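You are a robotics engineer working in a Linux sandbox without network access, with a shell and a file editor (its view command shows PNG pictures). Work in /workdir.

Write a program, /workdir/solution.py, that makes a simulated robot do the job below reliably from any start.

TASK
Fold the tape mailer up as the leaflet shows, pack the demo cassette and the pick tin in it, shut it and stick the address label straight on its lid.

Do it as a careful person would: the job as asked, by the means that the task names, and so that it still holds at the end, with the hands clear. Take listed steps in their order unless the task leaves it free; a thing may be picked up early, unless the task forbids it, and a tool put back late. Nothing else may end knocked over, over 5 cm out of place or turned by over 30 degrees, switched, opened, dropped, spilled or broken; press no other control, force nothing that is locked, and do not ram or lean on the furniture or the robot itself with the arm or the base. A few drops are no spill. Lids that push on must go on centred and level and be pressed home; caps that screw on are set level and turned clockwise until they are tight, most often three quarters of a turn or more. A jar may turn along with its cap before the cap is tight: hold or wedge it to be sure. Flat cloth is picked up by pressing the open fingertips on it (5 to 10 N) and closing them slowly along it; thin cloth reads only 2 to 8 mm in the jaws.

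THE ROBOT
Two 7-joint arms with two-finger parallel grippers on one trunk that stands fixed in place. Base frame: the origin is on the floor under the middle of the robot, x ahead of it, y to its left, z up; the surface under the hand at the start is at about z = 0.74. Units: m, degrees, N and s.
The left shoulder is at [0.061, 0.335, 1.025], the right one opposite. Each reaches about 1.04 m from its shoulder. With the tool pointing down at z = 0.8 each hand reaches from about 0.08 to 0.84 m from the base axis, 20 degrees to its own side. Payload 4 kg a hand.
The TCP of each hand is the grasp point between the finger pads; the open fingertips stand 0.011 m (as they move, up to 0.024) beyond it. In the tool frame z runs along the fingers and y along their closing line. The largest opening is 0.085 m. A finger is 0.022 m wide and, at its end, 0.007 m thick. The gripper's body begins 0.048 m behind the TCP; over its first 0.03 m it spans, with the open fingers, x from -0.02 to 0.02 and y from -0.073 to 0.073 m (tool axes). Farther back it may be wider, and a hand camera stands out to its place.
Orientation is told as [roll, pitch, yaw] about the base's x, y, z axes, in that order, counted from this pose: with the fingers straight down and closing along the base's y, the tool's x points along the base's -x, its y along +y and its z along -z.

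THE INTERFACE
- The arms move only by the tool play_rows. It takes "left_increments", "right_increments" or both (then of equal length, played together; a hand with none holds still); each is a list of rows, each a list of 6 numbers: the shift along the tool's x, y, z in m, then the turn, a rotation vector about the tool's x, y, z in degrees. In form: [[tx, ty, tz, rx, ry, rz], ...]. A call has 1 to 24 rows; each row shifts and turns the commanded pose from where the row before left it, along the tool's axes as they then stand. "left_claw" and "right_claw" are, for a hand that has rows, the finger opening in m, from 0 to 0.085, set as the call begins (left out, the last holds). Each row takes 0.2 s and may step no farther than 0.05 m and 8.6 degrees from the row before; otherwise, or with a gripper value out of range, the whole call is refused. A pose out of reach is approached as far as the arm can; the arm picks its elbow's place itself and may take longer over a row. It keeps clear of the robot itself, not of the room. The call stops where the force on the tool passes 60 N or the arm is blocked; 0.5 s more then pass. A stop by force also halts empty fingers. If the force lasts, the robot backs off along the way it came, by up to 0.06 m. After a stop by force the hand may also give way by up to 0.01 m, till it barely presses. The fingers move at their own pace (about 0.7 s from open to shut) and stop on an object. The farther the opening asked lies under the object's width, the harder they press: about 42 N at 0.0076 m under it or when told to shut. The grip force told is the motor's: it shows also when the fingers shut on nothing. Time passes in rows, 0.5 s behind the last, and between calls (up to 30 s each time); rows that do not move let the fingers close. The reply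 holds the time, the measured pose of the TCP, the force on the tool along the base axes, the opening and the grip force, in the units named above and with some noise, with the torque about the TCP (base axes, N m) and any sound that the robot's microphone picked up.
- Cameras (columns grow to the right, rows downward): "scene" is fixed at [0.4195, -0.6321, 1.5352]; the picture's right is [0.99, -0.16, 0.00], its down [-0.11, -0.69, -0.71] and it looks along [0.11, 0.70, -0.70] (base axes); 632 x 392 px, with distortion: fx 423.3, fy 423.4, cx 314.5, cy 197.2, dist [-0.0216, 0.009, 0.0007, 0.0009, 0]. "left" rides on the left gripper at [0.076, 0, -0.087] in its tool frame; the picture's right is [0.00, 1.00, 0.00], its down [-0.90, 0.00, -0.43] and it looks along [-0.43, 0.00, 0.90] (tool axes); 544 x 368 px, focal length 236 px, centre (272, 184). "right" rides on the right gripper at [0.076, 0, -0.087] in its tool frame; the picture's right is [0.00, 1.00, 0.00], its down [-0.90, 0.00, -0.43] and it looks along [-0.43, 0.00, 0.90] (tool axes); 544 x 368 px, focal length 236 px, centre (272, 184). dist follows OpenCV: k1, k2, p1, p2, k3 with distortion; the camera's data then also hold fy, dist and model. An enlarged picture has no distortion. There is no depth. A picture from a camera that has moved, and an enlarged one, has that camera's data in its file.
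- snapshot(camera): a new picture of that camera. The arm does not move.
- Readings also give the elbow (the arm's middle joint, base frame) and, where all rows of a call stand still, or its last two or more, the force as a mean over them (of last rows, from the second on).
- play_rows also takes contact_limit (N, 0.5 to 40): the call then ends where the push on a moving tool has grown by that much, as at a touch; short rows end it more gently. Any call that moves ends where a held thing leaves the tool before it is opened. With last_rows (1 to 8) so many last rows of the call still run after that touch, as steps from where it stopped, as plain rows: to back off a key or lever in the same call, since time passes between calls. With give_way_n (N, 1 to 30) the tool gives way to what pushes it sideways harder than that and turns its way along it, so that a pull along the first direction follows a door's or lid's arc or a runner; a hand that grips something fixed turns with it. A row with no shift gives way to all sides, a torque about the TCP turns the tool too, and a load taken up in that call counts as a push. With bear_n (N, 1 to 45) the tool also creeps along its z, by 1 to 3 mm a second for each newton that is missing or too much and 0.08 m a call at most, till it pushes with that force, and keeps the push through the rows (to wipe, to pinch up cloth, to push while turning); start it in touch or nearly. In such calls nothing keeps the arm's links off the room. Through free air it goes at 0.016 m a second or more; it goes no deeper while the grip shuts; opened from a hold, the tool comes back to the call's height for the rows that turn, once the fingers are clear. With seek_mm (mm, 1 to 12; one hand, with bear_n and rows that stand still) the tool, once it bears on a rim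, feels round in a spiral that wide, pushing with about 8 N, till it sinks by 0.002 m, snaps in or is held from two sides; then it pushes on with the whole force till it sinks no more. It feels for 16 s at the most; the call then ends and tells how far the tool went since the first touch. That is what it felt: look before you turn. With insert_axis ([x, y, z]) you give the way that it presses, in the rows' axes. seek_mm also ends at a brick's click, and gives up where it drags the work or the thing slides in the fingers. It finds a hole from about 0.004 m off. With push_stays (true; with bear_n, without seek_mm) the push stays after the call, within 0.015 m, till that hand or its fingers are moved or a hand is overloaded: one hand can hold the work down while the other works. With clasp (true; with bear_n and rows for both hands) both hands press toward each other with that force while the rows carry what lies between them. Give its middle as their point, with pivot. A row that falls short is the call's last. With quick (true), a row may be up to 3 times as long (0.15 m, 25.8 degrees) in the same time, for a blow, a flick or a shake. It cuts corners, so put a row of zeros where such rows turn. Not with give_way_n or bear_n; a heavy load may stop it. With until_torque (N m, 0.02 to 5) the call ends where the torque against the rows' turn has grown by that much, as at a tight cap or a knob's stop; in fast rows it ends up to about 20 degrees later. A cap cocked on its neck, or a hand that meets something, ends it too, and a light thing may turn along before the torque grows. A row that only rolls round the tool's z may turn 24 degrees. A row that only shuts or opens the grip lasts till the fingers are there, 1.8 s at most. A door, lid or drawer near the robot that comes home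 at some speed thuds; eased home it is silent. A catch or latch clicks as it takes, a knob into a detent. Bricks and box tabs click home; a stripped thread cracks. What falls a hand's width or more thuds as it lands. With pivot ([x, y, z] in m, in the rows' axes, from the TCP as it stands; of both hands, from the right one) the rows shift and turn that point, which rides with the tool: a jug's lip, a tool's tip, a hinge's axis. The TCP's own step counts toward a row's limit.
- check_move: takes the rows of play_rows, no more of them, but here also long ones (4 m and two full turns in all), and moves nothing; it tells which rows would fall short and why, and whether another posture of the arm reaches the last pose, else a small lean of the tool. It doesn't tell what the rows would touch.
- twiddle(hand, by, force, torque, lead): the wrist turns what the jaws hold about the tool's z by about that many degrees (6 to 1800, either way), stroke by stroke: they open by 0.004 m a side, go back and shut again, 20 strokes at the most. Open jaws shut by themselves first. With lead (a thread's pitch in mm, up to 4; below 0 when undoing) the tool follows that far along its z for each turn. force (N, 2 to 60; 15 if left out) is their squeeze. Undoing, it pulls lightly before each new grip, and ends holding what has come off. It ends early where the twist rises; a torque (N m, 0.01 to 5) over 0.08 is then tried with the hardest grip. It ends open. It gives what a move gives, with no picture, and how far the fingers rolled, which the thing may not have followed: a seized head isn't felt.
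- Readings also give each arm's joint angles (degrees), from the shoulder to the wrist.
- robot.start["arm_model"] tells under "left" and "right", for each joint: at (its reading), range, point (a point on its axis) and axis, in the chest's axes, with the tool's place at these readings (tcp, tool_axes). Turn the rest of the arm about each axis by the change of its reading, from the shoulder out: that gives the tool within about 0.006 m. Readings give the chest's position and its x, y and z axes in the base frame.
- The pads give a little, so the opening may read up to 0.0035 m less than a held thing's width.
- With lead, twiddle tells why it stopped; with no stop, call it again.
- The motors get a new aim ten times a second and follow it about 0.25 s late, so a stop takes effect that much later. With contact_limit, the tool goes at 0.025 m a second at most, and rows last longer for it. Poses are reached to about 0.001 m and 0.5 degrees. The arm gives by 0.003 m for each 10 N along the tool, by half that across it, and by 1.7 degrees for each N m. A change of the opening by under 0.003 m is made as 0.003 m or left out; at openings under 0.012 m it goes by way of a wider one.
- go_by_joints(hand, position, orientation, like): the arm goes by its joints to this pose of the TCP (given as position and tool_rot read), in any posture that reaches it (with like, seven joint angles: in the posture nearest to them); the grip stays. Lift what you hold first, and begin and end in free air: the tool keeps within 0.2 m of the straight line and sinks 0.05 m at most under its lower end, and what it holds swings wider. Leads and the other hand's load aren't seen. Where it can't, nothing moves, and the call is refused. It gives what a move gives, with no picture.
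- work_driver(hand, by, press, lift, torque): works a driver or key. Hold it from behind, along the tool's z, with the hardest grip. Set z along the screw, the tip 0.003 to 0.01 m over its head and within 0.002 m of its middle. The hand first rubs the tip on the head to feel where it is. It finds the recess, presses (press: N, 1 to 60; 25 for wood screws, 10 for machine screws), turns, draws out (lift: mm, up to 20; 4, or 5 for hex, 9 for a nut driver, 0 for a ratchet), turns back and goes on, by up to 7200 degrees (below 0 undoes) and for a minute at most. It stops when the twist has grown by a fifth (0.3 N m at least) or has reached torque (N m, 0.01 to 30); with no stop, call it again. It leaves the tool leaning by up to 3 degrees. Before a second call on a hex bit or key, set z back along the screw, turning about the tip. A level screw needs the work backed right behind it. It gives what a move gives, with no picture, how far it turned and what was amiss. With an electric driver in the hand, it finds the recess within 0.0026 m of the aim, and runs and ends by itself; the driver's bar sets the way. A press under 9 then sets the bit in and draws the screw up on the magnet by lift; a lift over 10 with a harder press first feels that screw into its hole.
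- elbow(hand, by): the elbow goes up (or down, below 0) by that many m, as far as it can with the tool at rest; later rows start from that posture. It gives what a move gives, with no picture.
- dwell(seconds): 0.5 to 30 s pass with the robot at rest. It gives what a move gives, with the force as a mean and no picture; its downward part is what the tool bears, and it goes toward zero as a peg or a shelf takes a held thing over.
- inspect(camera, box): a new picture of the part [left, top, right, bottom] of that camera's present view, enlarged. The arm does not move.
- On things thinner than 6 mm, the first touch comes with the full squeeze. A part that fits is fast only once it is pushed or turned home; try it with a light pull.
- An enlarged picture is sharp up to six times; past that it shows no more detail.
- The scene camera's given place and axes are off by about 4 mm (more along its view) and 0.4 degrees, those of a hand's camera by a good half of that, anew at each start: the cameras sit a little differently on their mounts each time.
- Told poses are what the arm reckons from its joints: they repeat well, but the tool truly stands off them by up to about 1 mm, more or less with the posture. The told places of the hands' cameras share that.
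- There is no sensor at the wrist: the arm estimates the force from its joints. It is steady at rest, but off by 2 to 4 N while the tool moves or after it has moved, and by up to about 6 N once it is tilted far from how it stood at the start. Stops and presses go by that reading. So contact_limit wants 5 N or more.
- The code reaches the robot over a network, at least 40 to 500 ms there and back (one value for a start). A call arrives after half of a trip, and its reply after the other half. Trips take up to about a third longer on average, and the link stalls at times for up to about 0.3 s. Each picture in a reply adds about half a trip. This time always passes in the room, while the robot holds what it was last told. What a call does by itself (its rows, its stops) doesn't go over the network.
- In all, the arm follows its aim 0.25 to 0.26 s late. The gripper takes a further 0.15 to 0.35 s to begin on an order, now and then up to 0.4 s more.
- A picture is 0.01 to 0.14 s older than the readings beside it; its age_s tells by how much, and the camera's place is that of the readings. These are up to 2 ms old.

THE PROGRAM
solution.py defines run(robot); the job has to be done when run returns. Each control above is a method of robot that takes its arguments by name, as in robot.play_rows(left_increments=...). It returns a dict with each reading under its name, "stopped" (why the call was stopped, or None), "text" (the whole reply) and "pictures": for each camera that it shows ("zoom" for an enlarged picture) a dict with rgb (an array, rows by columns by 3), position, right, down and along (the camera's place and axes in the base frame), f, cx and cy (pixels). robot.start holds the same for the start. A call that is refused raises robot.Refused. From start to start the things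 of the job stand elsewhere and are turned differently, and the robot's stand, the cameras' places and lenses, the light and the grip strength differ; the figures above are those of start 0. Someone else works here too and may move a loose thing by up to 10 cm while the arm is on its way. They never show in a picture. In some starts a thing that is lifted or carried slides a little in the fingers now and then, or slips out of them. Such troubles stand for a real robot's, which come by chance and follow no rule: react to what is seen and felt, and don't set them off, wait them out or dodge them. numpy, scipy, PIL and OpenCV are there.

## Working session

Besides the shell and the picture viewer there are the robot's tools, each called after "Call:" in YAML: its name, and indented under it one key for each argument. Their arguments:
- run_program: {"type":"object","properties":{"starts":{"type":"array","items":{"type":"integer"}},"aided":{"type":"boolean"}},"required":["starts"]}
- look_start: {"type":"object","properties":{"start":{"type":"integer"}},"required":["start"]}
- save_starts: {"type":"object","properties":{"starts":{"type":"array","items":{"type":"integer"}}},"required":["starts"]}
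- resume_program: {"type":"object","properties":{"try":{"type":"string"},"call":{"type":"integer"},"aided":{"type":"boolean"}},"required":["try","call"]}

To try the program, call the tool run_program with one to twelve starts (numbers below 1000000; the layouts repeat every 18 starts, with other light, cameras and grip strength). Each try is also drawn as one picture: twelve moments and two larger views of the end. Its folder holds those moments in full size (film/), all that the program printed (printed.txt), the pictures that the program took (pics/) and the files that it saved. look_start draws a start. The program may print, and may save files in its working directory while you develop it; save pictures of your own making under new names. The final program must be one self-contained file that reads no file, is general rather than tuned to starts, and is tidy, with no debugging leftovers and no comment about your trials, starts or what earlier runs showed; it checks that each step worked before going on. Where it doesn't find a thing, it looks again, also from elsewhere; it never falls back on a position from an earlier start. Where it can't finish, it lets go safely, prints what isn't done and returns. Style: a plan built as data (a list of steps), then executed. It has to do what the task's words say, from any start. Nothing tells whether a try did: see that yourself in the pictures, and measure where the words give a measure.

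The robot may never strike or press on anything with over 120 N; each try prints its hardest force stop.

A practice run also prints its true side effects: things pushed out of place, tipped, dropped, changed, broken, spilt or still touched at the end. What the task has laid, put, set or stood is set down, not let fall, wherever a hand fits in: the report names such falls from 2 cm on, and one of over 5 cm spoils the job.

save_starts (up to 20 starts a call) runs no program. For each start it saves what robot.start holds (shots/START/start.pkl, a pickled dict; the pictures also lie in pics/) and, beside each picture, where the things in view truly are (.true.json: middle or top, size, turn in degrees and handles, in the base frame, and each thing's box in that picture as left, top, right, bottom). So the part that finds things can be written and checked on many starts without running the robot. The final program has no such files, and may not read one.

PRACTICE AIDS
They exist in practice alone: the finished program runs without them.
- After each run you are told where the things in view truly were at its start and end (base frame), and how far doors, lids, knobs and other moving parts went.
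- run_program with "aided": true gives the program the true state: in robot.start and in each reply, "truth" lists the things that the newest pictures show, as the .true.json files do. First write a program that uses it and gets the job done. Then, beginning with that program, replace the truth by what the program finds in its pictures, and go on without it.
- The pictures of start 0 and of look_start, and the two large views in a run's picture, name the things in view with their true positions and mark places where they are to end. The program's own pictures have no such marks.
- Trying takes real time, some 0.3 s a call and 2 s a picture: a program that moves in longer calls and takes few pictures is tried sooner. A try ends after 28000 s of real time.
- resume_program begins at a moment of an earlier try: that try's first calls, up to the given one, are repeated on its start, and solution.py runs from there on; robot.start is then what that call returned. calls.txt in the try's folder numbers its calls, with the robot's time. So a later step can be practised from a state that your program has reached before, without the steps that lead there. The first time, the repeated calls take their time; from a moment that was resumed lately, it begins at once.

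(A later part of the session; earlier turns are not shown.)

```bash
cd /workdir/src; cat p5_motions.py
```

```text
# -------------------------------------------------------------------------------------- motions
# A motion takes the hands and the mailer's folds. Card springs back, so each fold is taken well
# past its place and held there for a moment.

GLANCE = 'look where the held mailer is'
FRONT = -Y
LID_TOP = 56.0


def lookout(hand, back=10):
    s = SIDE[hand]
    return tip_at((150 * s, back, 200), lean(28 * s), FRONT)


class Flap(namedtuple('Flap', 'hinge out length camera')):
    """A panel that is turned up about a hinge on the table; r runs outward from the hinge."""

    def place(self, r, z):
        return self.hinge + self.out * r + Z * z

    def pad(self, r, z):
        """The open jaws, with the pad of the outer finger here."""
        return tip_at(self.place(r, z), tilted(self.out, 10), self.camera, 30, self.out)

    def tip(self, r, z, tilt=15):
        return tip_at(self.place(r, z), tilted(self.out, tilt), self.camera)

    def behind(self, r, angle):
        """The shut fingertips behind the panel when it stands at this angle."""
        if angle < 100:
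            return self.tip(r * cos(angle) + 12, r * sin(angle), np.interp(angle, [50, 90], [18, 12]))
        return tip_against(self.place(r * cos(angle), CARD / 2 + r * sin(angle)), self.out * sin(angle) - Z * cos(angle),
                           tilted(self.out, 12), self.camera)


def front_flap(x, camera):
    return Flap(np.array([x, -49, 0]), -Y, 55.3, camera)


def tuck_flap(hand):
    return Flap(np.array([12 * SIDE[hand], 198.6, 0]), Y, 49, SIDE[hand] * X)


def hover(arms, folds, hand, flap):
    arms.go(hand, flap.pad(flap.length + 7, 130), gap=30, step=45)


def hold_down(arms, folds, hand, spot, up, camera=FRONT, height=110, force=20):
    """Press the card on the table with the shut fingertips."""
    on = tip_on(np.array([*spot, CARD]), Z, up, camera)
    arms.go(hand, on.shifted(Z * height), on.shifted(Z * 8), gap=0, step=45)
    arms.hold(hand, on, force)


def hold_side(arms, folds, hand, height=110):
    hold_down(arms, folds, hand, (115 * SIDE[hand], -24), lean(45 * SIDE[hand]), height=height)


def tip_up(arms, hand, flap, push):
    """Push a pad against a flat panel's edge and lift it by friction, part of the way. Tells whether it came along."""
    length = flap.length
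    arms.go(hand, flap.pad(length + 8, 9))
    arms.go(hand, flap.pad(length + 7, -2), step=6)
    flap = flap._replace(hinge=flap.hinge + Z * np.clip(arms.give(hand)[2] - 3.5, -2, 1))
    arms.go(hand, flap.pad(length + 7, -0.5), flap.pad(length - 5, -0.5), step=4)
    flap = flap._replace(hinge=flap.hinge + flap.out * np.clip(arms.give(hand) @ flap.out - 3.4, -3, 3))
    arms.go(hand, *[flap.pad((length - push + less) * cos(angle), (length - push + less) * sin(angle) + min(angle / 10, 2) - 0.5)
                    for angle, less in ((2, 0), (6, 0), (10, 0), (15, 0), (21, 0), (28, 1), (35, 2), (43, 3))])
    came = arms.is_loaded(hand)
    arms.go(hand, flap.pad(length * cos(43) + 6, length * sin(43) + 3), flap.pad(length + 8, length * sin(43)))
    return came


def pry(arms, hand, flap, lifted, push=10.5):
    """Stand a flat panel up between the open jaws: tip it up, so that a finger gets under its edge."""
    length = flap.length
    arms.go(hand, flap.pad(length + 8, 110), flap.pad(length + 8, 39), gap=30, step=45)
    if lifted < 10 and not any(tip_up(arms, hand, flap, push + more) for more in (0, 1.5, 2.5)):
        raise Failed('the edge of the card did not come up')
    arms.go(hand, flap.pad(length + 8, 4),
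            *[flap.pad(length * cos(angle) - depth * sin(10) - np.interp(angle, [26, 55], [2, 0]),
                       CARD / 2 + length * sin(angle) - depth * cos(10))
              for angle, depth in ((16, 11), (26, 10), (36, 9), (46, 8), (55, 8), (64, 10), (72, 15), (82, 24))])


def pry_front_wall(arms, folds, hand, flap):
    pry(arms, hand, flap, folds['front'])
    arms.go(hand, flap.pad(63, 64), flap.pad(63, 130))


def crease_front_wall(arms, folds, hand, flap):
    arms.go(hand, flap.tip(72, 130), flap.tip(72, 64), flap.tip(72, 13), gap=0)
    path = [flap.behind(45, angle) for angle in (30, 45, 60, 75, 90, 102, 116, 130, 142, 153)]
    arms.go(hand, *path)
    arms.wait(4)
    arms.go(hand, *path[-3:4:-1], flap.tip(16, 62), flap.tip(30, 130))


def lift_back_wall(arms, folds, hand):
    """Pry the tuck flap up as a handle and draw the lid and the back wall up by it."""
    holder, flap = OTHER[hand], tuck_flap(hand)

    def holding(angle):
        slope = 80 + 0.3 * max(0, angle - 60)
        reach = 150.3 * np.array([0, cos(angle), sin(angle)]) + 25 * np.array([0, cos(slope), sin(slope)])
        return tip_at(reach + (flap.hinge[0], 49, CARD / 2), tilted(Y, 90 - slope), flap.camera)

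    pry(arms, hand, flap, folds['tuck'])
    arms.go(hand, holding(0))
    arms.pinch(hand, 1, 4.5)
    arms.relax(holder)
    arms.go(holder, arms.here(holder).shifted(Z * 30), step=45)
    hold_side(arms, folds, holder, height=38)
    arms.go(hand, *map(holding, (4, 8, 14, 22, 30, 40, 50, 60, 70, 80, 90, 75, 60)))
    arms.go(hand, holding(60), holding(60), holding(60).backed(50), gap=40)


def crease_back_wall(arms, folds, hand):
    wall = Flap(49 * Y, Y, 198.6, SIDE[hand] * X)
    arms.go(hand, wall.tip(150, 205, 12), wall.tip(195, 150, 14), wall.tip(185, 70, 18), wall.tip(155, 50, 20), gap=0, step=40)
    path = [wall.behind(138, angle) for angle in (28, 40, 52, 64, 78, 90, 100, 110, 118)]
    path += [wall.behind(r, angle) for r, angle in ((120, 124), (95, 128), (70, 130), (46, 132), (46, 144), (46, 158))]
    arms.go(hand, *path)
    arms.wait(4)
    above = wall.tip(55, 230, 12)
    arms.go(hand, *path[-2:4:-1], wall.tip(45, 140, 12), above, above.shifted(SIDE[hand] * X * 130))


def fold_ear(arms, folds, hand, wall):
    """Sweep an ear in with the fingertips, low down, so that its wall stays up."""
    s, q = SIDE[hand], 1 if wall == 'back' else -1
    if folds[f'{hand} {wall} ear'] > 70:
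        return

    def behind(angle, slope, r=31):
        along, inward = np.array([0, q * cos(slope), sin(slope)]), np.array([0, -q * sin(slope), cos(slope)])
        point = (80 * s, 49 * q, CARD / 2) + along * 13 + (s * X * cos(angle) + inward * sin(angle)) * r
        return tip_against(point, s * X * sin(angle) - inward * cos(angle), lean(48 * s, -8) if q > 0 else lean(42 * s), FRONT)

    start, end = behind(-30, 86, 36), behind(60, 84)
    arms.go(hand, start.backed(60, 50), start.backed(50), start, gap=0, step=40)
    path = [behind(*place) for place in ((-10, 87, 36), (10, 90, 35), (30, 90, 33), (50, 90), (70, 89), (90, 88),
                                         (110, 86), (130, 84), (143, 82), (153, 80))]
    arms.go(hand, *path)
    arms.wait(4)
    arms.go(hand, path[6], path[5], end, end.backed(50), end.backed(60, 50))


def square_walls(arms, folds, hand):
    """Nudge the front and the back wall upright again, so that the ears lie under the side's top."""
    s = SIDE[hand]
    if folds[f'{OTHER[hand]} outer wall'] > 75:
        return
    places = [(120, -20, 90, 0), (110, -95, 80, 0), (62, -95, 42, 0), (62, -58, 42, 0), (62, -95, 44, 0), (110, -95, 80, 0),
              (150, 0, 100, -10), (150, 115, 90, -10), (95, 115, 85, -10), (95, 57, 92, -5), (95, 95, 95, -10), (160, 95, 100, -10)]
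    arms.go(hand, *[tip_at((s * x, y, z), lean(42 * s, forward), FRONT) for x, y, z, forward in places], gap=0)


def roll_side(arms, folds, hand):
    """Raise a side by its inner wall and roll it over the ears, till it stands between the jaws."""
    s = SIDE[hand]
    out = s * X

    def holding(angle, slope, r=35):
        point = (s * (83.5 + 61 * cos(angle) + r * cos(slope)), -24, CARD / 2 + 60 * sin(angle) + r * sin(slope))
        return tip_at(point, tilted(out, 90 - slope), FRONT)

    def inner_pad(x, z, tilt):
        return tip_at((s * x, -2, z), tilted(out, tilt), FRONT, 45, -out)

    def over(r, angle):
        point = np.array([s * (82 + r * cos(angle)), 0, 56.7 + r * sin(angle)])
        return tip_against(point, out * sin(angle) - Z * cos(angle), tilted(out, 45), FRONT, 45, -out)

    def outer_pad(z, tilt, gap=45):
        return tip_at((85 * s, 0, z), lean(s * tilt, (tilt - 45) / 4.5), FRONT, gap, out)

    if folds[f'{hand} outer wall'] < 25:
        pry(arms, hand, Flap(np.array([143 * s, -24, 0]), out, 55, FRONT),
            folds[f'{hand} wall top'] + folds[f'{hand} inner wall'], push=8.5)
        arms.go(hand, holding(1, 80))
        arms.pinch(hand, 1, 4.5)
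        r = 35 - arms.bear(hand, holding(0, 93), 17)       # so that the inner wall's own crease takes the bend
        arms.go(hand, *[holding(angle, 96, r) for angle in range(0, 81, 10)])
        arms.go(hand, holding(70, 93), holding(58, 87), holding(48, 78), holding(45, 75).backed(40), gap=45)
    if folds[f'{hand} outer wall'] > 80:
        return arms.go(hand, outer_pad(130, 10, 40), outer_pad(70, 10, 40).shifted(out * 10), outer_pad(30, 10, 40).shifted(out * 10), gap=40)
    arms.go(hand, inner_pad(176, 115, 15), inner_pad(174, 68, 22), gap=45)
    arms.go(hand, *[inner_pad(93.5 + 95 * cos(angle), 95 * sin(angle), np.interp(angle, [45, 90], [22, 42]))
                    for angle in (54, 66, 78, 90, 100)])
    arms.go(hand, over(40, 130), over(36, 150), over(32, 170))
    arms.go(hand, outer_pad(25, 45), outer_pad(21, 35), outer_pad(19, 24))
    arms.go(hand, *[outer_pad(21, 10, 26)] * 2, gap=26)


def click_side(arms, folds, hand):
    """Squeeze a rolled side while the other hand presses on its top, till its tab clicks into the base."""
    s, presser = SIDE[hand], OTHER[hand]

    def astride(x):
        return tip_at((s * x, -19, 37), lean(0, -31), FRONT)

    def on_top(x, z, forward=13):
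        return tip_on(np.array([s * x, 13, z]), Z, lean(-48 * s, -forward), FRONT)

    def work(*strokes):
        for gap, rows in strokes:
            if not arms.clicked:
                arms.go(hand, *[astride(79.5 if gap < 10 else 78)] * rows, gap=gap)

    arms.go(hand, tip_at((72 * s, -4, 28), lean(0, -12), FRONT), astride(71), gap=28)
    arms.go(hand, *[astride(76)] * 3, gap=15)
    if presser in arms.gripping:
        arms.let_go(presser, 50)
        arms.go(presser, tip_on(np.array([-40 * s, 0, 100]), Z, lean(-30 * s, -20), FRONT), on_top(-10, 85, 20), gap=0, step=40)
    else:
        arms.relax(presser)
        arms.go(presser, on_top(-10, 50, 15), step=40)
    arms.go(presser, on_top(40, 76, 17), on_top(84, 72), step=40)
    for x, force in ((84, 26), (84, 32), (85.5, 36), (84, 38), (85, 38)):
        arms.go(presser, on_top(x, 66))
        arms.hold(presser, on_top(x, 58), force)
        work((14, 6), (5, 3))
        if arms.width(hand) < 11.5:          # the tab is over its slot; if not, it gets there once the press ends
            work((14, 6), (22, 10), (5, 3))
        arms.relax(presser)
        if arms.clicked:
            break
    arms.go(presser, on_top(x, 68), on_top(60, 70, 17), on_top(0, 80, 24), on_top(-80, 100, 24))
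    arms.go(hand, *[astride(80)] * 7, astride(80).backed(70), gap=30 if arms.clicked else 85)


Grip = namedtuple('Grip', 'hand way_in gap widths')


def front_wall_grips(folds):
    """Upright, or leaning along the wall for a longer reach."""
    y, grips = -49 - 35 * cos(folds['front']), []
    for hand, s, (along, inward, low) in itertools.product(SIDE, (1, -1), ((0, 0, 26), (30, 8, 33))):
        places = ((y - 25, 150), (y - 25, low + 44), (y - 3, low + 40), (y + 2, low), (-49 + low * sin(inward), low))
        way_in = [tip_at((24 * s + (z - low) * sin(along * s), y, z), lean(along * s, inward), -s * X) for y, z in places]
        grips.append(Grip(hand, way_in, 35, (1, 4.5)))
    return grips


def side_wall_grip(hand, forward=16):
    astride = tip_at((80.4 * SIDE[hand], -14, 33), lean(0, -forward), FRONT)
    return Grip(hand, [astride.backed(90), astride.backed(35), astride], 32, (7.5, 13))


def take(arms, grip):
    arms.go(grip.hand, *grip.way_in, gap=grip.gap, step=40)
    arms.pinch(grip.hand, *grip.widths)


def hold_side_wall(arms, folds, hand, forward=16):
    take(arms, side_wall_grip(hand, forward))
    arms.press(hand, arms.here(hand), 6, step=5)


def lay_cassette(arms, folds, hand, camera):
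    """The fingers do not fit beside a flat cassette: stand it against the back wall and lower it on one pad."""
    def holding(tilt, forward=0, rise=0):
        point = (0, 46 - 8.5 * cos(tilt) - 57 * sin(tilt) - forward, CARD + 8.5 * sin(tilt) + 57 * cos(tilt) + rise)
        return tip_at(point, tilted(FRONT, tilt), camera, 17)

    def propping(slope, depth, tilt):
        point = (0, 43.5 - 17 * sin(slope) - 70 * cos(slope) + depth * sin(tilt), CARD + 70 * sin(slope) - depth * cos(tilt))
        return tip_at(point, tilted(FRONT, tilt), camera, 40, FRONT)

    above = holding(10, 85, 120)
    arms.go(hand, above.shifted(SIDE[hand] * X * 170), above, holding(26, 25, 75), step=35)
    arms.expect_width(hand, 14, 20)
    arms.go(hand, holding(26, 14, 35), holding(26, 3, 10))
    arms.go(hand, holding(26), step=8)
    arms.jaws(hand, 40)
    arms.go(hand, *[propping(*place) for place in ((52, 12, 24), (42, 11, 21), (34, 10, 18), (27, 9, 16), (27, -12, 16))], step=8)
    arms.go(hand, propping(27, -100, 16), step=40)


def lay_tin(arms, folds, hand):
    """Set the tin on the cassette."""
    width = 58 if arms.width(hand) > 49 else 40

    def holding(y, z):
        return tip_at((0, y, z), lean(0, -12), FRONT, width)

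    arms.go(hand, holding(-50, 150).shifted(SIDE[hand] * X * 170), holding(-40, 110), step=35)
    arms.expect_width(hand, width - 4, width + 3)
    arms.go(hand, holding(-10, 70), holding(2, 34))
    arms.go(hand, holding(2, 25.5), step=6)
    arms.jaws(hand, width + 12)
    arms.go(hand, holding(-8, 70), holding(-40, 130), step=40)


def fold_wing(arms, folds, hand):
    s = SIDE[hand]

    def behind(angle):
        point = np.array([s * (72.5 + 33 * cos(angle)), 50.3 - 33 * sin(angle), 93])
        return tip_against(point, np.array([s * sin(angle), cos(angle), 0]), lean(45 * s, -np.interp(angle, [60, 130], [0, 16])), FRONT)

    arms.go(hand, behind(-18).backed(60, 60), behind(-18).backed(50), behind(-18), gap=0, step=40)
    arms.go(hand, *map(behind, (-5, 8, 20, 35, 50, 70, 90, 110, 130, 150)))
    arms.wait(3)
    arms.go(hand, *map(behind, (125, 100, 75)), behind(70).backed(50), behind(70).backed(60, 50))


def hold_corner(arms, folds, hand):
    """Hold the tray by the outer corner of a side wall, clear of the lid."""
    out = SIDE[hand] * X
    on = tip_at(out * 81.5 + Z * 55.5, tilted(out, 55), FRONT, 30, -out)
    arms.go(hand, on.backed(50, 30), on.shifted(Z * 8), gap=30, step=45)
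    arms.press(hand, on, 11, creep=0.35, step=6)


def on_lid(x, closed, r):
    """The point r up the lid, and its outer normal, when it has closed by this angle."""
    return np.array([x, 48.4 - r * sin(closed), 56.6 + r * cos(closed)]), np.array([0, cos(closed), sin(closed)])


def on_tuck(x, closed, angle, r):
    slope = closed + angle
    return on_lid(x, closed, 95)[0] + r * np.array([0, -sin(slope), cos(slope)]), np.array([0, cos(slope), sin(slope)])


def fold_tuck(arms, folds, hand):
    """Bend the tuck flap down by its edge; a push on its face would fold the lid instead."""
    x, closed = 10 * SIDE[hand], folds['back'] + folds['lid'] - 90

    def on_edge(angle, closed=-1, rise=0):
        return tip_at(on_tuck(x, closed, angle - closed, 48.6)[0] + Z * (rise - 1), Z, FRONT)

    start = closed + folds['tuck']
    arms.go(hand, on_edge(start, closed, 45), on_edge(start, closed, 9), gap=0, step=40)
    arms.go(hand, on_edge(start, closed), *[on_edge(angle, np.interp(angle, [start, 90], [closed, -1]))
                                            for angle in np.linspace(start + 6, 90, 6)], step=8)
    arms.go(hand, *[tip_against(*on_tuck(x, -1, angle, 40), Z, FRONT) for angle in (103, 118)], step=8)
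    arms.wait(2)
    arms.go(hand, on_edge(90), on_edge(60), tip_at((x, 10, 225), Z, FRONT), step=20)


def close_lid(arms, folds, hand):
    """With one finger before the tuck flap and one behind the lid, bring the flap down inside the front wall."""
    s = SIDE[hand]
    x, camera = -15 * s, s * X

    def before_tuck(closed, angle, r, tilt, gap=40):
        return tip_against(*on_tuck(x, closed, angle, r), tilted(FRONT, tilt), camera, gap, FRONT)

    def round_both(closed, gap, angle=116, r=35):
        (point, normal), (corner, outward) = on_tuck(x, closed, angle, r), on_lid(x, closed, 95)
        pad = point + normal * CARD / 2 - corner
        tilt = next(tilt for tilt in np.arange(-45, 50, 0.5) if (pad + gap * np.array([0, cos(tilt), sin(tilt)])) @ outward > CARD / 2)
        return before_tuck(closed, angle, r, tilt, gap)

    def behind_lid(closed, r, tilt):
        return tip_against(*on_lid(x, closed, r), tilted(FRONT, tilt), camera, 58, Y)

    start = before_tuck(0, 52, 39, -22)
    arms.go(hand, start.shifted(Z * 45), start, gap=40, step=40)
    arms.go(hand, before_tuck(1, 70, 39, -26), before_tuck(2, 86, 38, -30), before_tuck(2, 100, 37, -33),
            *[round_both(closed, 40) for closed in (2, 10, 19, 28)], step=15)
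    arms.go(hand, *[round_both(closed, 49) for closed in (31, 38, 45)], gap=49, step=15)
    arms.go(hand, round_both(48, 58), round_both(55, 58, 116, 34), round_both(62, 58, 114, 33), round_both(68, 58, 111, 31),
            gap=58, step=12)
    arms.go(hand, behind_lid(70, 49, 0), behind_lid(74, 59, -10), behind_lid(81, 67, -14), behind_lid(93, 71, -14), step=15)
    arms.go(hand, behind_lid(92, 71, -14).shifted(Z * 40), step=15)


def press_home(arms, folds, hand):
    """Press the lid down at its front, and level the top of the side wall."""
    s = SIDE[hand]
    for x, y in ((0, -34), (83 * s, 0)):
        above = tip_at((x, y, LID_TOP + 12), Z, s * X)
        arms.go(hand, above.shifted(Z * 18), above, gap=0)
        arms.press(hand, above.shifted(Z * -12), 6, creep=0.35, step=6)
        arms.relax(hand)
    arms.go(hand, above.shifted(Z * 60))


LABEL_CORNER = np.array([28, -19, 0])
LABEL_PLACE = Frame(20, 0, LID_TOP, 180)       # as the leaflet shows it


def label_grip(azimuth):
    """The level hand at the label's free corner, in the label's frame."""
    return tip_at(LABEL_CORNER, level(azimuth), level(azimuth + 90))


def tipped(grip, pitch, roll, rise=0, pivot=LABEL_CORNER):
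    """The hand when it has pitched the label about its short side and rolled it about its long one."""
    tip = turn(-Y, pitch) @ turn(-X, roll)
    return Pose(pivot + tip @ (grip.at - pivot) + Z * rise, tip @ grip.axes)


def peel_label(arms, hand, grip):
    """Pinch the corner that stands off the feeder and peel the label up."""
    arms.go(hand, tip_at((60, -80, 60), tilted((1, -0.5, 0), 60), np.array([0.3, 1, 1])),
            tipped(grip, 12, 10, 40).backed(30), tipped(grip, 4, 10).backed(30), gap=20, step=40)
    arms.go(hand, tipped(grip, 4, 10), step=10)
    arms.pinch(hand, 0, 2)
    arms.go(hand, tipped(grip, 4, 18, 8), tipped(grip, 4, 22, 20), tipped(grip, 4, 15, 40), step=4)
    arms.go(hand, tipped(grip, 10, 0, 65), step=25)


def lay_label(arms, folds, hand, grip):
    """Set the label's far end on the lid, pin it there with the other hand and draw the fingers out from under it."""
    pin = OTHER[hand]

    def laying(rise):
        return LABEL_PLACE.pose(tipped(grip, 26, 0, rise, pivot=-40 * X))

    def pinning(rise):
        return tip_on(np.array([47, 0, LID_TOP + rise]), Z, lean(25), FRONT)

    arms.go(hand, laying(50), laying(15), step=25)
    arms.go(hand, laying(-1), step=4)
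    arms.go(pin, pinning(40), pinning(10), gap=0)
    arms.go(pin, pinning(-3), step=3)
    arms.jaws(hand, 14)
    arms.go(hand, laying(-1).backed(30), step=4)
    arms.go(hand, laying(60).backed(100))
    arms.go(pin, pinning(30), step=10)


def press_label(arms, folds, hand):
    """Dab the label down all over; a wipe would drag the box."""
    dabs = [tip_on(LABEL_PLACE.points([x, y, rise]), Z, lean(8 * SIDE[hand]), FRONT)
            for x in (-28, 0, 28) for y in (0, -17, 17) for rise in (6, -3, -3, 6)]
    arms.go(hand, dabs[0].shifted(Z * 25), gap=0)
    arms.go(hand, *dabs, step=10)
```

```bash
cd /workdir/src; cat p6_job.py; cat dbg.py; cat t15.py
```

```text
# ------------------------------------------------------------------------------------------ job

SPOTS = np.arange(50, 131, 8), np.arange(400, 760, 12), np.arange(-240, 300, 12)      # yaws, xs, ys
SLIDE_COST = 0.25


class Job:
    """What is known of the table and the mailer, and the ways to find out more."""

    def __init__(self, robot):
        self.robot, self.arms = robot, Arms(robot)
        self.mounts = {hand: np.zeros(6) for hand in SIDE}
        self.folds = dict.fromkeys(HINGES, 0.0)
        self.tints, self.things, self.ratings, self.views, self.locked_sides = {}, {}, {}, [], set()
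        self.mailer = self.room = self.label_grip = None

    def view(self, hand):
        pieces = [piece @ pose.axes.T + pose.at for name, pose in zip(SIDE, map(self.arms.measured, SIDE))
                  for piece in hand_pieces(round(self.arms.width(name)))]
        view = View(hand, self.robot.snapshot(camera=hand)['pictures'][hand], self.mounts[hand], pieces)
        return view.balance(self.tints[hand]) if self.tints else view

    def views_from(self, poses, frame=BASE):
        """Take the hands to these poses in free air, and take a picture with each."""
        self.arms.frame = frame
        self.arms.move({hand: [pose, pose] for hand, pose in poses.items()}, dict.fromkeys(poses, 0), 45)
        self.arms.take_stock(poses)
        self.arms.frame = self.mailer
        return [self.view(hand) for hand in poses]

    def views_of_mailer(self, back):
        yaw = self.mailer.yaw if self.faces_robot() else 90
        return self.views_from({hand: lookout(hand, back) for hand in SIDE}, Frame(*self.mailer.origin, yaw))

    def faces_robot(self):
        return abs(wrap(self.mailer.yaw - 90)) < 45

    def believe(self, values):
        self.mailer, self.folds = unpack(values)
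        self.arms.frame = self.mailer

    def spread(self, shift, changed=()):
        return np.array([shift, shift, 0.01, shift / 2] + [10 if hinge in changed else 3 if self.folds[hinge] > 10 else 1.5
                                                           for hinge in HINGES])

    def look(self, hoped=None):
        """Find the mailer and its folds again; hoped tells the folds that may have changed."""
        hoped, self.views = hoped or {}, []
        for back in (10, 90, -60):
            self.views += self.views_of_mailer(back)
            if hoped and len(self.views) < 4:
                continue
            folding = [(4 + HINGES.index(hinge), np.arange(-10, 121, 8) - angle) for hinge, angle in hoped.items()]
            nudged = [(0, (-6, -4, -2, 2, 4, 6)), (1, (-6, -4, -2, 2, 4, 6)), (3, (-4, -2, 2, 4))]
            moved = [(0, np.arange(-112, 113, 8)), (1, np.arange(-112, 113, 8)), (3, np.arange(-32, 33, 4))]
            for options in (folding[:1] + nudged + folding, 3 * moved + nudged + folding):
                start = cover_card(self.views, pack(self.mailer, {**self.folds, **hoped}), options)
                values, _, agreeing = fit_mailer(self.views, start, self.spread(10, hoped))
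                if agreeing > 0.6:
                    return self.believe(values)
        raise Failed('the mailer was not made out')

    def glance(self):
        """See how a holding hand has shifted the mailer, without moving."""
        before = pack(self.mailer, self.folds)
        values, _, agreeing = fit_mailer([self.view(hand) for hand in SIDE], before, self.spread(3))
        if agreeing < 0.4 or np.linalg.norm(values[:2] - before[:2]) > 8:
            raise Failed('the mailer is not where it was')
        self.believe(values)

    def locate(self, thing, hand):
        """Look down on a thing where it was last seen, and from higher up if it is not there."""
        (x, y, _), yaw = self.things[thing].origin, self.things[thing].yaw
        for height, span in ((195, 125), (300, 250)):
            views = []
            for aside in (-40, 40):
                views += self.views_from({hand: tip_at((x - 50, y + aside, self.room.table + height), lean(-20), X)})
            top, contrast = find_thing(views, thing, self.room.table, (x, y), span)
            if contrast > 0.28:
                self.things[thing] = Frame(*top.origin, yaw + wrap(2 * (top.yaw - yaw)) / 2)
                return self.things[thing]
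        raise Failed(f'the {thing.name} was not found')

    def withdraw(self, all_hands=False):
        """Let go, the holding hand last; a hand that the other one blocks tries again after it."""
        arms = self.arms
        blocked = []
        for hand in sorted(SIDE, key=lambda hand: hand in arms.pressing):
            if hand in arms.pressing or hand in arms.gripping or (all_hands and arms.aim[hand].at[2] < TABLE_HEIGHT + 215):
                try:
                    arms.let_go(hand)
                except Failed:
                    blocked.append(hand)
        for hand in blocked:
            arms.let_go(hand)

    def play(self, motions):
        self.arms.frame = self.mailer
        for motion in motions:
            if motion is GLANCE:
                self.glance()
            else:
                motion(self.arms, self.folds)

    def cost(self, rehearsal):
        (x, y, _), yaw = self.mailer.origin, self.mailer.yaw
        return self.room.costs(rehearsal, [yaw], [x], [y]).item()

    def easiest(self, ways):
        """Of several lists of motions, the one that keeps farthest from every limit where the mailer lies."""
        if len(ways) == 1:
            return ways[0]
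        start = {hand: self.mailer.local(pose) for hand, pose in self.arms.aim.items()}
        alone = {motion: self.cost(Rehearsal([motion], self.folds, start)) for motion in filter(callable, set().union(*ways))}
        costs = np.array([sum(alone.get(motion, 0) for motion in way) for way in ways])
        tried = set()
        while (best := int(np.argmin(costs))) not in tried:
            tried.add(best)
            together = Rehearsal(ways[best], self.folds, start)
            costs[best] += dread(together.apart() - 8, 8) + dread(together.abreast(self.mailer) - 100, 40)
        return ways[best]

    def rehearse(self, steps):
        """Rate every spot on the table for each of these steps."""
        folds = dict(self.folds)
        for step in steps:
            rehearsal = Rehearsal(step.ways[0], folds, {hand: lookout(hand) for hand in SIDE})
            self.ratings[step] = rehearsal, self.room.costs(rehearsal, *SPOTS) + ((SPOTS[0] - 90) / 120)[:, None, None] ** 2
            folds.update({hinge: hoped for hinge, (hoped, _) in step.result.items()})

    def make_room(self, step):
        """Slide the mailer to the best spot for this step and those that follow, if that is worth it."""
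        steps = PLAN[PLAN.index(step):]
        self.rehearse(steps[:1] if self.ratings else steps)
        ahead, here, elsewhere = 0, 0, 0
        for later in reversed(steps):
            rehearsal, costs = self.ratings[later]
            ahead = costs + np.minimum(ahead, elsewhere)
            here = self.cost(rehearsal) + min(here, elsewhere)
            elsewhere = ahead.min() + SLIDE_COST if later.slide else np.inf
        if here > elsewhere or not self.faces_robot():
            yaw, x, y = (grid[k] for grid, k in zip(SPOTS, np.unravel_index(np.argmin(ahead), ahead.shape)))
            self.slide(Frame(x, y, self.room.table, yaw))

    def slide(self, goal):
        """Draw the mailer over the table by a wall, with a new grip where the arm's reach ends."""
        arms = self.arms
        for _ in range(4):
            grips = [side_wall_grip(hand) for hand in SIDE if hand in self.locked_sides] or front_wall_grips(self.folds)
            held = grips[0].way_in[-1]
            cloud = underside(np.vstack([mailer_rims(BASE, self.folds)[0], hand_cloud(0) @ held.axes.T + held.at]), 14)
            path = self.room.route(self.mailer, goal, cloud, held.at)

            def in_reach(grip):
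                margins = np.minimum.accumulate([ease(grip.hand, frame.pose(grip.way_in[-1])) for frame in path])
                return np.sum(margins > 0), min(margins[-1], 60) - 200 * grip.way_in[-1].axes[2, 2]

            grip = max(grips, key=in_reach)
            path, idle = path[:max(in_reach(grip)[0], 2)], OTHER[grip.hand]
            aside = SIDE[idle] * (max(SIDE[idle] * frame.origin[1] for frame in path) + 300)
            arms.frame = BASE
            arms.go(idle, tip_at((430, aside, self.room.table + 240), Z, X), step=45)
            arms.frame = self.mailer
            take(arms, grip)
            arms.frame = BASE
            arms.go(grip.hand, *[frame.pose(grip.way_in[-1].shifted(Z * 0.6)) for frame in path[1:]], step=22)
            self.believe(pack(path[-1], self.folds))
            arms.go(grip.hand, *[grip.way_in[-1]] * 3, *grip.way_in[-2::-1], gap=grip.gap, step=40)
            self.look()
            if np.linalg.norm(self.mailer.origin - goal.origin) < 12 and abs(wrap(self.mailer.yaw - goal.yaw)) < 8:
                return
        raise Failed('the mailer could not be slid into place')


# ---------------------------------------------------------------------------------------- steps
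# A step has a name, an attempt at it, and a check that looks whether it is done.

class Survey:
    name = 'find the things on the table'

    def attempt(self, job):
        joints = {hand: job.arms.reading[f'{hand}_joint angles'][6] for hand in SIDE}
        wound = {hand: -SIDE[hand] * np.sign(joint) * (abs(joint) > 90) for hand, joint in joints.items()}
        views = []
        for x, y, azimuth, leaning in ((400, 230, 172, 0), (430, 200, 90, 0), (440, 170, 0, 0), (600, 330, 0, -25)):
            views += job.views_from({hand: tip_at((x, y * s, TABLE_HEIGHT + 320), lean(leaning), level(wound[hand] * azimuth))
                                     for hand, s in SIDE.items()})
        job.tints = {hand: table_tint([view for view in views if view.hand == hand]) for hand in SIDE}
        views = [view.balance(job.tints[view.hand]) for view in views]
        job.mailer = find_flat(views, looks_like_card, [panel.outline for panel in PANELS.values()], [TABLE_HEIGHT],
                               ((330, 820), (-350, 400)), 5, range(0, 360, 4))[0]
        views += job.views_of_mailer(10)
        values, _, agreeing = fit_mailer(views, pack(job.mailer, job.folds), np.array([20, 20, 3, 10] + [0.3] * len(HINGES)), job.mounts)
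        if agreeing < 0.6:
            raise Failed('the flat mailer was not found')
        job.believe(values)
        table = job.mailer.origin[2]
        tin = find_thing(views, TIN, table, (600, 0), 520)[0]
        cassette = find_thing(views, CASSETTE, table, tin.origin, 170)[0]
        label = facing_feeder(views, find_thing(views, LABEL, table, (500, -300), 280)[0])
        job.things = {TIN: tin, CASSETTE: cassette, LABEL: label}
        job.room = Room(views, job.mailer, [(tin, TIN.size), (cassette, (121, 17)), (label, LABEL.size),
                                            (Frame(*label.points(Y * 55), label.yaw), (120, 118))])

    def done(self, job):
        return job.room is not None


def facing_feeder(views, label):
    """The label's frame, turned so that the dark feeder lies toward its y."""
    patch = block((-30, 0, 30), (45, 65, 85), [0])

    def shade(frame):
        return np.median(np.concatenate([sample(view.pale, pixels)[sample(view.seen, pixels) > 0.9] for view in views
                                         for pixels in [view.project(frame.points(patch))]] + [[1]]))

    return min((Frame(*label.origin, label.yaw + half) for half in (0, 180)), key=shade)


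class Fold:
    """ways: lists of motions, of which the easiest is played. result: for each hinge, the angle hoped
    for and the least that will do. slide: whether the mailer can be slid to a better spot first."""

    def __init__(self, name, ways, result, slide=True):
        self.name, self.ways, self.result, self.slide = name, ways, result, slide

    def attempt(self, job):
        if self.slide:
            job.make_room(self)
        job.play(job.easiest(self.ways))

    def done(self, job):
        job.look({hinge: hoped for hinge, (hoped, _) in self.result.items()})
        return all(job.folds[hinge] >= least for hinge, (_, least) in self.result.items())


class RollSide(Fold):
    """A side is fast once its tab has clicked into the base. A click between two calls goes unheard,
    so a side that still stands after it was pressed a second time counts too."""

    def __init__(self, hand, ways):
        self.hand, self.hinges = hand, [f'{hand} {part}' for part in ('outer wall', 'wall top', 'inner wall')]
        super().__init__(f'roll the {hand} side over its ears', ways, dict(zip(self.hinges, ((90, 82), (89, 0), (91, 0)))))

    def attempt(self, job):
        job.arms.clicked = False
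        super().attempt(job)

    def done(self, job):
        outer = self.hinges[0]
        stood = job.folds[outer] > 82
        if not job.arms.clicked:
            job.look(dict(zip(self.hinges, (52, 41, 68))))
        if (job.arms.clicked or job.folds[outer] > 82) and super().done(job) and (job.arms.clicked or stood):
            job.locked_sides.add(self.hand)
        return self.hand in job.locked_sides


def shows(job, looks, size, frame):
    """The share of a level patch that looks so in the newest pictures."""
    patch = frame.points(block(*(np.linspace(-half, half, 9) for half in np.divide(size, 2)), [0]))
    return (sum(sample((looks(view) > 0) * view.seen, view.project(patch)).sum() for view in job.views)
            / max(sum(sample(view.seen, view.project(patch)).sum() for view in job.views), 1))


class Pack:
    """Take a thing from above and lay it in the tray."""

    hand, slide, result = 'left', True, {}

    def attempt(self, job):
        arms = job.arms
        job.make_room(self)
        for _ in range(3):
            top = job.locate(self.thing, self.hand)
            grasp, width = max(self.grasps(top), key=lambda option: min(ease(self.hand, option[0]), 80) - option[1] / 2)
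            arms.frame = BASE
            high = grasp.shifted(Z * (job.room.table + 205 - grasp.at[2]))
            arms.go(self.hand, high, *[grasp.shifted(Z * 45)] * 2, gap=min(85, width + 33), step=40)
            now = check_top(job.view(self.hand), self.thing.size, top)
            if now and np.linalg.norm(now.origin - top.origin) < 7:
                break
            arms.go(self.hand, high)
        else:
            raise Failed(f'the {self.thing.name} does not stay in its place')
        arms.go(self.hand, grasp, step=20)
        arms.pinch(self.hand, width - 4, width + 3)
        arms.go(self.hand, grasp.shifted(Z * 8), grasp.shifted(Z * 20), high)
        arms.expect_width(self.hand, width - 4, width + 3)
        try:
            job.play(job.easiest(self.ways))
        except Failed:
            if self.hand in arms.gripping and arms.width(self.hand) > 10:
                arms.go(self.hand, arms.here(self.hand).shifted(Z * (high.at[2] - arms.aim[self.hand].at[2])))
                arms.frame = BASE
                arms.go(self.hand, high, grasp.shifted(Z * 20))
                arms.go(self.hand, grasp, step=8)
            raise

    def done(self, job):
        job.look()
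        return self.is_inside(job)


class PackCassette(Pack):
    name, thing = 'pack the cassette', CASSETTE
    ways = [[partial(lay_cassette, hand='left', camera=camera)] for camera in (-X, X)]

    def grasps(self, top):
        return [(top.pose(tip_at(-13 * Z, Z, camera, 17)), 17) for camera in (X, -X)]

    def is_inside(self, job):
        return shows(job, lambda view: -view.card, (70, 40), Frame(*job.mailer.points((0, 8, 20)), job.mailer.yaw)) > 0.4


class PackTin(Pack):
    name, thing = 'pack the pick tin', TIN
    ways = [[partial(lay_tin, hand='left')]]

    def grasps(self, top):
        return [(top.pose(tip_at(-12 * Z, tilted(level(azimuth), 12), level(azimuth), width)), width)
                for azimuth, width in ((0, 40), (90, 58), (180, 40), (270, 58))]

    def is_inside(self, job):
        return shows(job, looks_orange, (40, 40), Frame(*job.mailer.points((0, 2, 38)), job.mailer.yaw)) > 0.3


class StickLabel:
    name, hand, slide, result = 'stick the label on', 'right', False, {}
    ways = [[partial(lay_label, hand='right', grip=label_grip(-8)), partial(press_label, hand='left')]]

    def attempt(self, job):
        if not (job.label_grip and self.measure(job)):
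            feeder = job.arms.frame = job.locate(LABEL, self.hand)
            job.label_grip = max(map(label_grip, (-8, -20, -32)), key=lambda grip: min(ease(self.hand, feeder.pose(grip)), 130))
            peel_label(job.arms, self.hand, job.label_grip)
            if not self.measure(job):
                raise Failed('the label is not in the fingers')
        job.play([partial(lay_label, hand=self.hand, grip=job.label_grip), partial(press_label, hand=OTHER[self.hand])])

    def measure(self, job):
        """Hold the label over the lid and see from straight above how it lies in the fingers."""
        held = LABEL_PLACE.pose(job.label_grip).shifted(Z * 75)
        job.arms.frame = job.mailer
        job.arms.go(self.hand, held, gap=0)
        view, = job.views_from({OTHER[self.hand]: tip_at((30, 66, 210), Z, FRONT)}, job.mailer)
        job.arms.go(OTHER[self.hand], lookout(OTHER[self.hand]))
        label = check_top(view, LABEL.size, self.place(job, 72))
        if label:
            job.label_grip = Frame(*label.origin[:2], self.place(job, 75).origin[2], label.yaw).local(job.mailer.pose(held))
        return label

    def place(self, job, rise=0):
        return Frame(*job.mailer.points(LABEL_PLACE.origin + Z * rise), job.mailer.yaw + LABEL_PLACE.yaw)

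    def done(self, job):
        job.look()
        label, contrast = fit_top(job.views, lambda view: -view.card, LABEL.size, self.place(job), 1)
        return contrast > 0.4 and abs(wrap(label.yaw - self.place(job).yaw)) < 5


# ----------------------------------------------------------------------------------------- plan

def front_wall_ways(motion, behind, force):
    """The blank lies at any angle, so either hand may work on any part of the wall, and the other may lean any way behind it."""
    ways = []
    for hand in SIDE:
        holds = {x: [partial(hold_down, hand=OTHER[hand], spot=(x, behind), up=tilted(level(azimuth), 40),
                             camera=level(azimuth + turned), force=force)
                     for azimuth in range(15, 166, 25) for turned in (90, 0, -90)] for x in (-45, 0, 45)}
        for x, camera in itertools.product((-62, -24, 24, 62), (X, -X)):
            work = [partial(hover, hand=hand, flap=front_flap(x, camera)), GLANCE, partial(motion, hand=hand, flap=front_flap(x, camera))]
            ways += [[hold] + work for spot in holds if abs(spot - x) < 30 for hold in holds[spot]]
    return ways


def back_wall_steps(hand):
    s = SIDE[hand]
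    lift = [partial(hold_down, hand=OTHER[hand], spot=(-24 * s, 168), up=lean(-40 * s, -12), force=28),
            partial(hover, hand=hand, flap=tuck_flap(hand)), GLANCE, partial(lift_back_wall, hand=hand)]
    crease = [partial(hold_side, hand=OTHER[hand]), partial(crease_back_wall, hand=hand)]
    return [Fold('lift the back wall', [lift], {'back': (38, 18), 'tuck': (55, -20), 'lid': (3, -20)}),
            Fold('stand the back wall up', [crease], {'back': (86, 82), 'tuck': (25, -20), 'lid': (0, -20)})]


def side_steps(hand, hold):
    ears = [hold, GLANCE] + [partial(fold_ear, hand=hand, wall=wall) for wall in ('front', 'back')]
    roll = [hold, GLANCE] + [partial(motion, hand=hand) for motion in (square_walls, roll_side, click_side)]
    return [Fold(f'turn the {hand} ears in', [ears], {f'{hand} {wall} ear': (81, 60) for wall in ('front', 'back')}),
            RollSide(hand, [roll])]


def wing_step(hand):
    motions = [partial(hold_side_wall, hand=OTHER[hand]), GLANCE, partial(fold_wing, hand=hand)]
    return Fold(f'turn the {hand} wing in', [motions], {f'{hand} wing': (86, 75)})


HOLD_CORNER = [partial(hold_corner, hand='left'), GLANCE]

PLAN = [
    Survey(),
    Fold('lift the front wall', front_wall_ways(pry_front_wall, 0, 30), {'front': (42, 28)}, slide=False),
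    Fold('stand the front wall up', front_wall_ways(crease_front_wall, 34, 20), {'front': (86, 82)}, slide=False),
    *back_wall_steps('right'),
    *side_steps('left', partial(hold_down, hand='right', spot=(-20, -8), up=lean(-38, -10))),
    *side_steps('right', partial(hold_side_wall, hand='left', forward=24)),
    PackCassette(),
    PackTin(),
    wing_step('left'),
    wing_step('right'),
    Fold('bend the tuck flap', [HOLD_CORNER + [partial(fold_tuck, hand='right')]], {'tuck': (66, 55)}),
    Fold('shut the lid', [HOLD_CORNER + [partial(close_lid, hand='right'), partial(press_home, hand='right')]],
         {'lid': (90, 80), 'tuck': (88, 0)}),
    StickLabel(),
]
ATTEMPTS = 3


def carry_out(job, step):
    for _ in range(ATTEMPTS):
        try:
            step.attempt(job)
            job.withdraw()
        except Failed as trouble:
            print(f'{step.name}: {trouble}')
            job.withdraw(all_hands=True)
        if step.done(job):
            return
    raise Failed(f'it did not work in {ATTEMPTS} attempts')


def run(robot):
    job = Job(robot)
    for k, step in enumerate(PLAN):
        try:
            carry_out(job, step)
        except (Failed, robot.Refused) as trouble:
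            with contextlib.suppress(Failed, robot.Refused):
                job.withdraw(all_hands=True)
            print(f'Gave up ({trouble}). Not done:', '; '.join(left.name for left in PLAN[k:]))
            return
    print('The mailer is folded, packed, shut and labelled.')

# ---- practice-only logging
import pickle, time, traceback, sys
np.set_printoptions(precision=1,suppress=True,linewidth=200)
_log=open('log.txt','w'); _T0=time.time(); _S={'calls':0,'truth':{},'fresh':{},'pics':[],'n':0}
_print=print
def log(*a): _log.write(' '.join(str(x) for x in a)+'\n'); _log.flush()
def print(*a): _print(*a); log('PRINT',*a)
def _short(h): return h.replace('left ','L').replace('right ','R').replace(' wall','').replace('wall ','').replace(' ear','E')
def _true_folds():
    out={}
    for n,t in _S['fresh'].items():
        if 'now' in t:
            n=n[12:]; n=n.replace('right ','@').replace('left ','right ').replace('@','left ').replace('lid wing','wing')
            out[{'front wall':'front','back wall':'back','tuck flap':'tuck'}.get(n,n)]=t['now']
    return out
class _Robot:
    def __init__(s,r): s.r=r; s.Refused=r.Refused; s.start=r.start
    def __getattr__(s,name):
        f=getattr(s.r,name)
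        def call(**k):
            rep=f(**k); _S['calls']+=1
            if rep.get('pictures'):
                for t in rep.get('truth') or []: _S['truth'][t['name']]=t; _S['fresh'][t['name']]=t
            if 'left_elbow' in rep and name=='play_rows':
                c=[]
                for h in SIDE:
                    ax=Rotation.from_euler('xyz',rep[h+'_tool_rot'],degrees=True).as_matrix()*(-1,1,-1); t=np.array(rep[h+'_position'])*1000; w=t-ax[:,2]*WRIST
                    c.append(np.vstack([np.linspace(np.array(rep[h+'_elbow'])*1000,w,30),np.linspace(w,t-ax[:,2]*140,15)]))
                d=spatial.distance.cdist(*c)
                if d.min()<150:
                    fr=sys._getframe()
                    while fr.f_code.co_name in('call','follow','move','go','jaws','pinch','press','relax','hold','_hd'): fr=fr.f_back
                    log('   ARMS %.0f'%d.min(),*np.unravel_index(d.argmin(),d.shape),fr.f_code.co_name)
            for l in rep['text'].split('\n'):
                if l.startswith(('stopped','heard')) or 'out of reach' in l: log('   TEXT',_S['calls'],l[:170])
            return rep
        return call
_View_init=View.__init__
def _vi(s,hand,picture,mount,hidden_by): _View_init(s,hand,picture,mount,hidden_by); s.raw=(hand,picture,mount.copy(),hidden_by)
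View.__init__=_vi
_fit=fit_mailer
def fit_mailer(views,values,spread,mounts=None):
    r=_fit(views,values,spread,mounts); _S['fit']=(views,values,spread,r); return r
def _report(job,tag,before,arg):
    views,start,spread,(v,d,q)=_S['fit']; fr,folds=unpack(v); m=_S['fresh'].get('tape mailer'); tf=_true_folds(); _S['n']+=1
    err='' if m is None else 'err %s %.1f'%((fr.origin[:2]-np.array(m['centre'][:2])*1000)@fr.axes[:2,:2],wrap(fr.yaw-m['yaw']))
    log('  %s#%d c%d q%.2f'%(tag,_S['n'],_S['calls'],q),'(%.0f %.0f %.0f)'%(*fr.origin[:2],wrap(fr.yaw)),err,' '.join('%s=%.0f/%s'%(_short(h),folds[h],'%.0f'%tf[h] if h in tf else '?') for h in HINGES if (arg and h in arg) or (h in tf and abs(tf[h]-folds[h])>2.5) or (tag=='look' and h in('front','back') and folds[h]>5)))
    pickle.dump(dict(tag=tag,raw=[w.raw for w in views],tints=job.tints,before=before,hoped=arg,start=start,spread=spread,values=v,truth=dict(_S['fresh']),tf=tf),open('look%03d.pkl'%_S['n'],'wb')); _S['fresh']={}
def _wrap_look(name):
    f=getattr(Job,name)
    def g(job,*a):
        before=pack(job.mailer,job.folds); _S['fresh']={}
        try: return f(job,*a)
        finally:
            if 'fit' in _S: _report(job,name,before,a[0] if a else None)
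    setattr(Job,name,g)
_wrap_look('look'); _wrap_look('glance')
_slide=Job.slide
def _sl(job,goal): log('  slide to',goal.origin,goal.yaw); return _slide(job,goal)
Job.slide=_sl
_play=Job.play
def _pl(job,motions):
    log('  play c%d cost %.2f'%(_S['calls'],job.cost(Rehearsal(motions,job.folds,{h:job.mailer.local(p) for h,p in job.arms.aim.items()})))); return _play(job,motions)
Job.play=_pl
_hold=Hands.hold
def _hd(s,h,pose,depth):
    f0=s.force(h); _hold(s,h,pose,depth)
    if isinstance(s,Arms): log('   hold',h[0],'F',(s.force(h)-f0)@s.frame.axes,'aim off',(s.aim[h].at-s.frame.pose(pose).at)@s.frame.axes)
Hands.hold=_hd
_give=Arms.give
def _gv(s,h): g=_give(s,h); log('   give',h[0],g); return g
Arms.give=_gv
_ew=Arms.expect_width
def _ew2(s,h,a,b): log('   width',h,'%.1f'%s.width(h)); return _ew(s,h,a,b)
Arms.expect_width=_ew2
_find=find_thing
def find_thing(views,thing,table,near,span):
    top,c=_find(views,thing,table,near,span); t=_S['truth'].get({'cassette':'demo cassette'}.get(thing.name,thing.name)); _S['n']+=1
    log('  find#%d'%_S['n'],thing.name,'%.2f'%c,top.origin,'%.0f'%top.yaw,'' if t is None else 'err %s %.1f'%((top.origin-np.r_[t['centre'][:2],t['foot_top_z'][1]]*1000)@top.axes,wrap(2*(top.yaw-t['yaw']))/2))
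    if len(views)<5: pickle.dump(dict(raw=[w.raw for w in views],thing=thing.name,table=table,near=near,span=span,truth=t,tints=_S['job'].tints),open('find%03d.pkl'%_S['n'],'wb'))
    return top,c
_ft=fit_top
def fit_top(views,looks,size,frame,slack=3.0):
    top,c=_ft(views,looks,size,frame,slack)
    if sys._getframe(1).f_code.co_name!='find_thing' and 'job' in _S:
        _S['n']+=1; log('  top#%d'%_S['n'],'%.2f'%c,(top.origin-frame.origin)@frame.axes,'%.1f'%(top.yaw-frame.yaw))
        pickle.dump(dict(raw=[w.raw for w in views],size=size,frame=(*frame.origin,frame.yaw),tints=_S['job'].tints),open('top%03d.pkl'%_S['n'],'wb'))
    return top,c
_shows=shows
def shows(*a): r=_shows(*a); log('  shows %.2f'%r); return r
_carry=carry_out
def carry_out(job,step):
    k=_PLAN.index(step); _S['job']=job
    if k==0 and RESUME is None: _S['fit']=None; del _S['fit']
    if k>UPTO: raise Failed('practice stop')
    if RESUME is not None and not _S.get('resumed'):
        _S['resumed']=1; st=pickle.load(open('/workdir/runs/%s/state%02d.pkl'%RESUME,'rb')); _S['calls']=st['calls']; _S['n']=st['n']
        for h in SIDE: job.mounts[h][:]=st['mounts'][h]
        job.tints=st['tints']; job.believe(st['values']); job.things={t:Frame(*v) for t,v in zip((TIN,CASSETTE,LABEL),st['things'])}
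        job.room=Room.__new__(Room); job.room.__dict__.update(pickle.load(open(_S.setdefault('room',st['room'] if st['room'][0]=='/' else '/workdir/runs/%s/room.pkl'%RESUME[0]),'rb')))
        job.arms.aim={h:Pose(*p) for h,p in st['aim'].items()}; job.locked_sides={h for h in SIDE if job.folds[h+' outer wall']>75}
    if job.room is not None:
        import os
        if 'room' not in _S: _S['room']='room.pkl'; pickle.dump({**job.room.__dict__,'distance':job.room.distance.astype(np.float16)},open('room.pkl','wb'))
        pickle.dump(dict(calls=_S['calls'],n=_S['n'],mounts=job.mounts,tints=job.tints,values=pack(job.mailer,job.folds),things=[(*job.things[t].origin,job.things[t].yaw) for t in(TIN,CASSETTE,LABEL)],room=_S['room'],aim={h:tuple(p) for h,p in job.arms.aim.items()}),open('state%02d.pkl'%k,'wb'))
    log('STEP',k,step.name,'call',_S['calls'],'t=%.0f/%.0f'%(job.arms.reading['time_s'],time.time()-_T0))
    _carry(job,step)
    if k==0: _report(job,'survey',None,None); log('  edge',job.room.edge,'table %.1f'%job.room.table)
_run=run; _PLAN=list(PLAN)
def run(robot):
    global PLAN
    r=_Robot(robot)
    if RESUME is not None:
        PLAN=_PLAN[RESUME[1]:]
        if 'left_position' not in r.start: r.start=robot.dwell(seconds=.5)
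    try: _run(r)
    except Exception: log(traceback.format_exc()); raise
    log('END call',_S['calls'],'real %.0f'%(time.time()-_T0))
import pickle,sys,glob
K=[0,0];K0=[0];exec(open('all.py').read().replace('    return top if contrast','    K[:]=contrast,sample(alike, view.project(top.points(rim))).mean();K0[0]=top\n    return top if contrast'))
np.set_printoptions(precision=1,suppress=True)
for f in sorted(glob.glob('/workdir/runs/084*/top0[23]*.pkl')):
    d=pickle.load(open(f,'rb')); r=d['raw'][0]
    v=View(*r).balance(d['tints'][r[0]]); fr=Frame(*d['frame']); o=[]
    for sh in ((0,0),(5,0),(0,5),(0,15),(30,0),(0,-40),(60,50),(-20,30)):
        g=Frame(*fr.points([*sh,0]),fr.yaw); check_top(v,d["size"],g); o.append("%.2f,%.2f/%.0f"%(*K,np.linalg.norm(K0[0].origin-g.origin)))
    print(f[14:],d['size'],*o)
```

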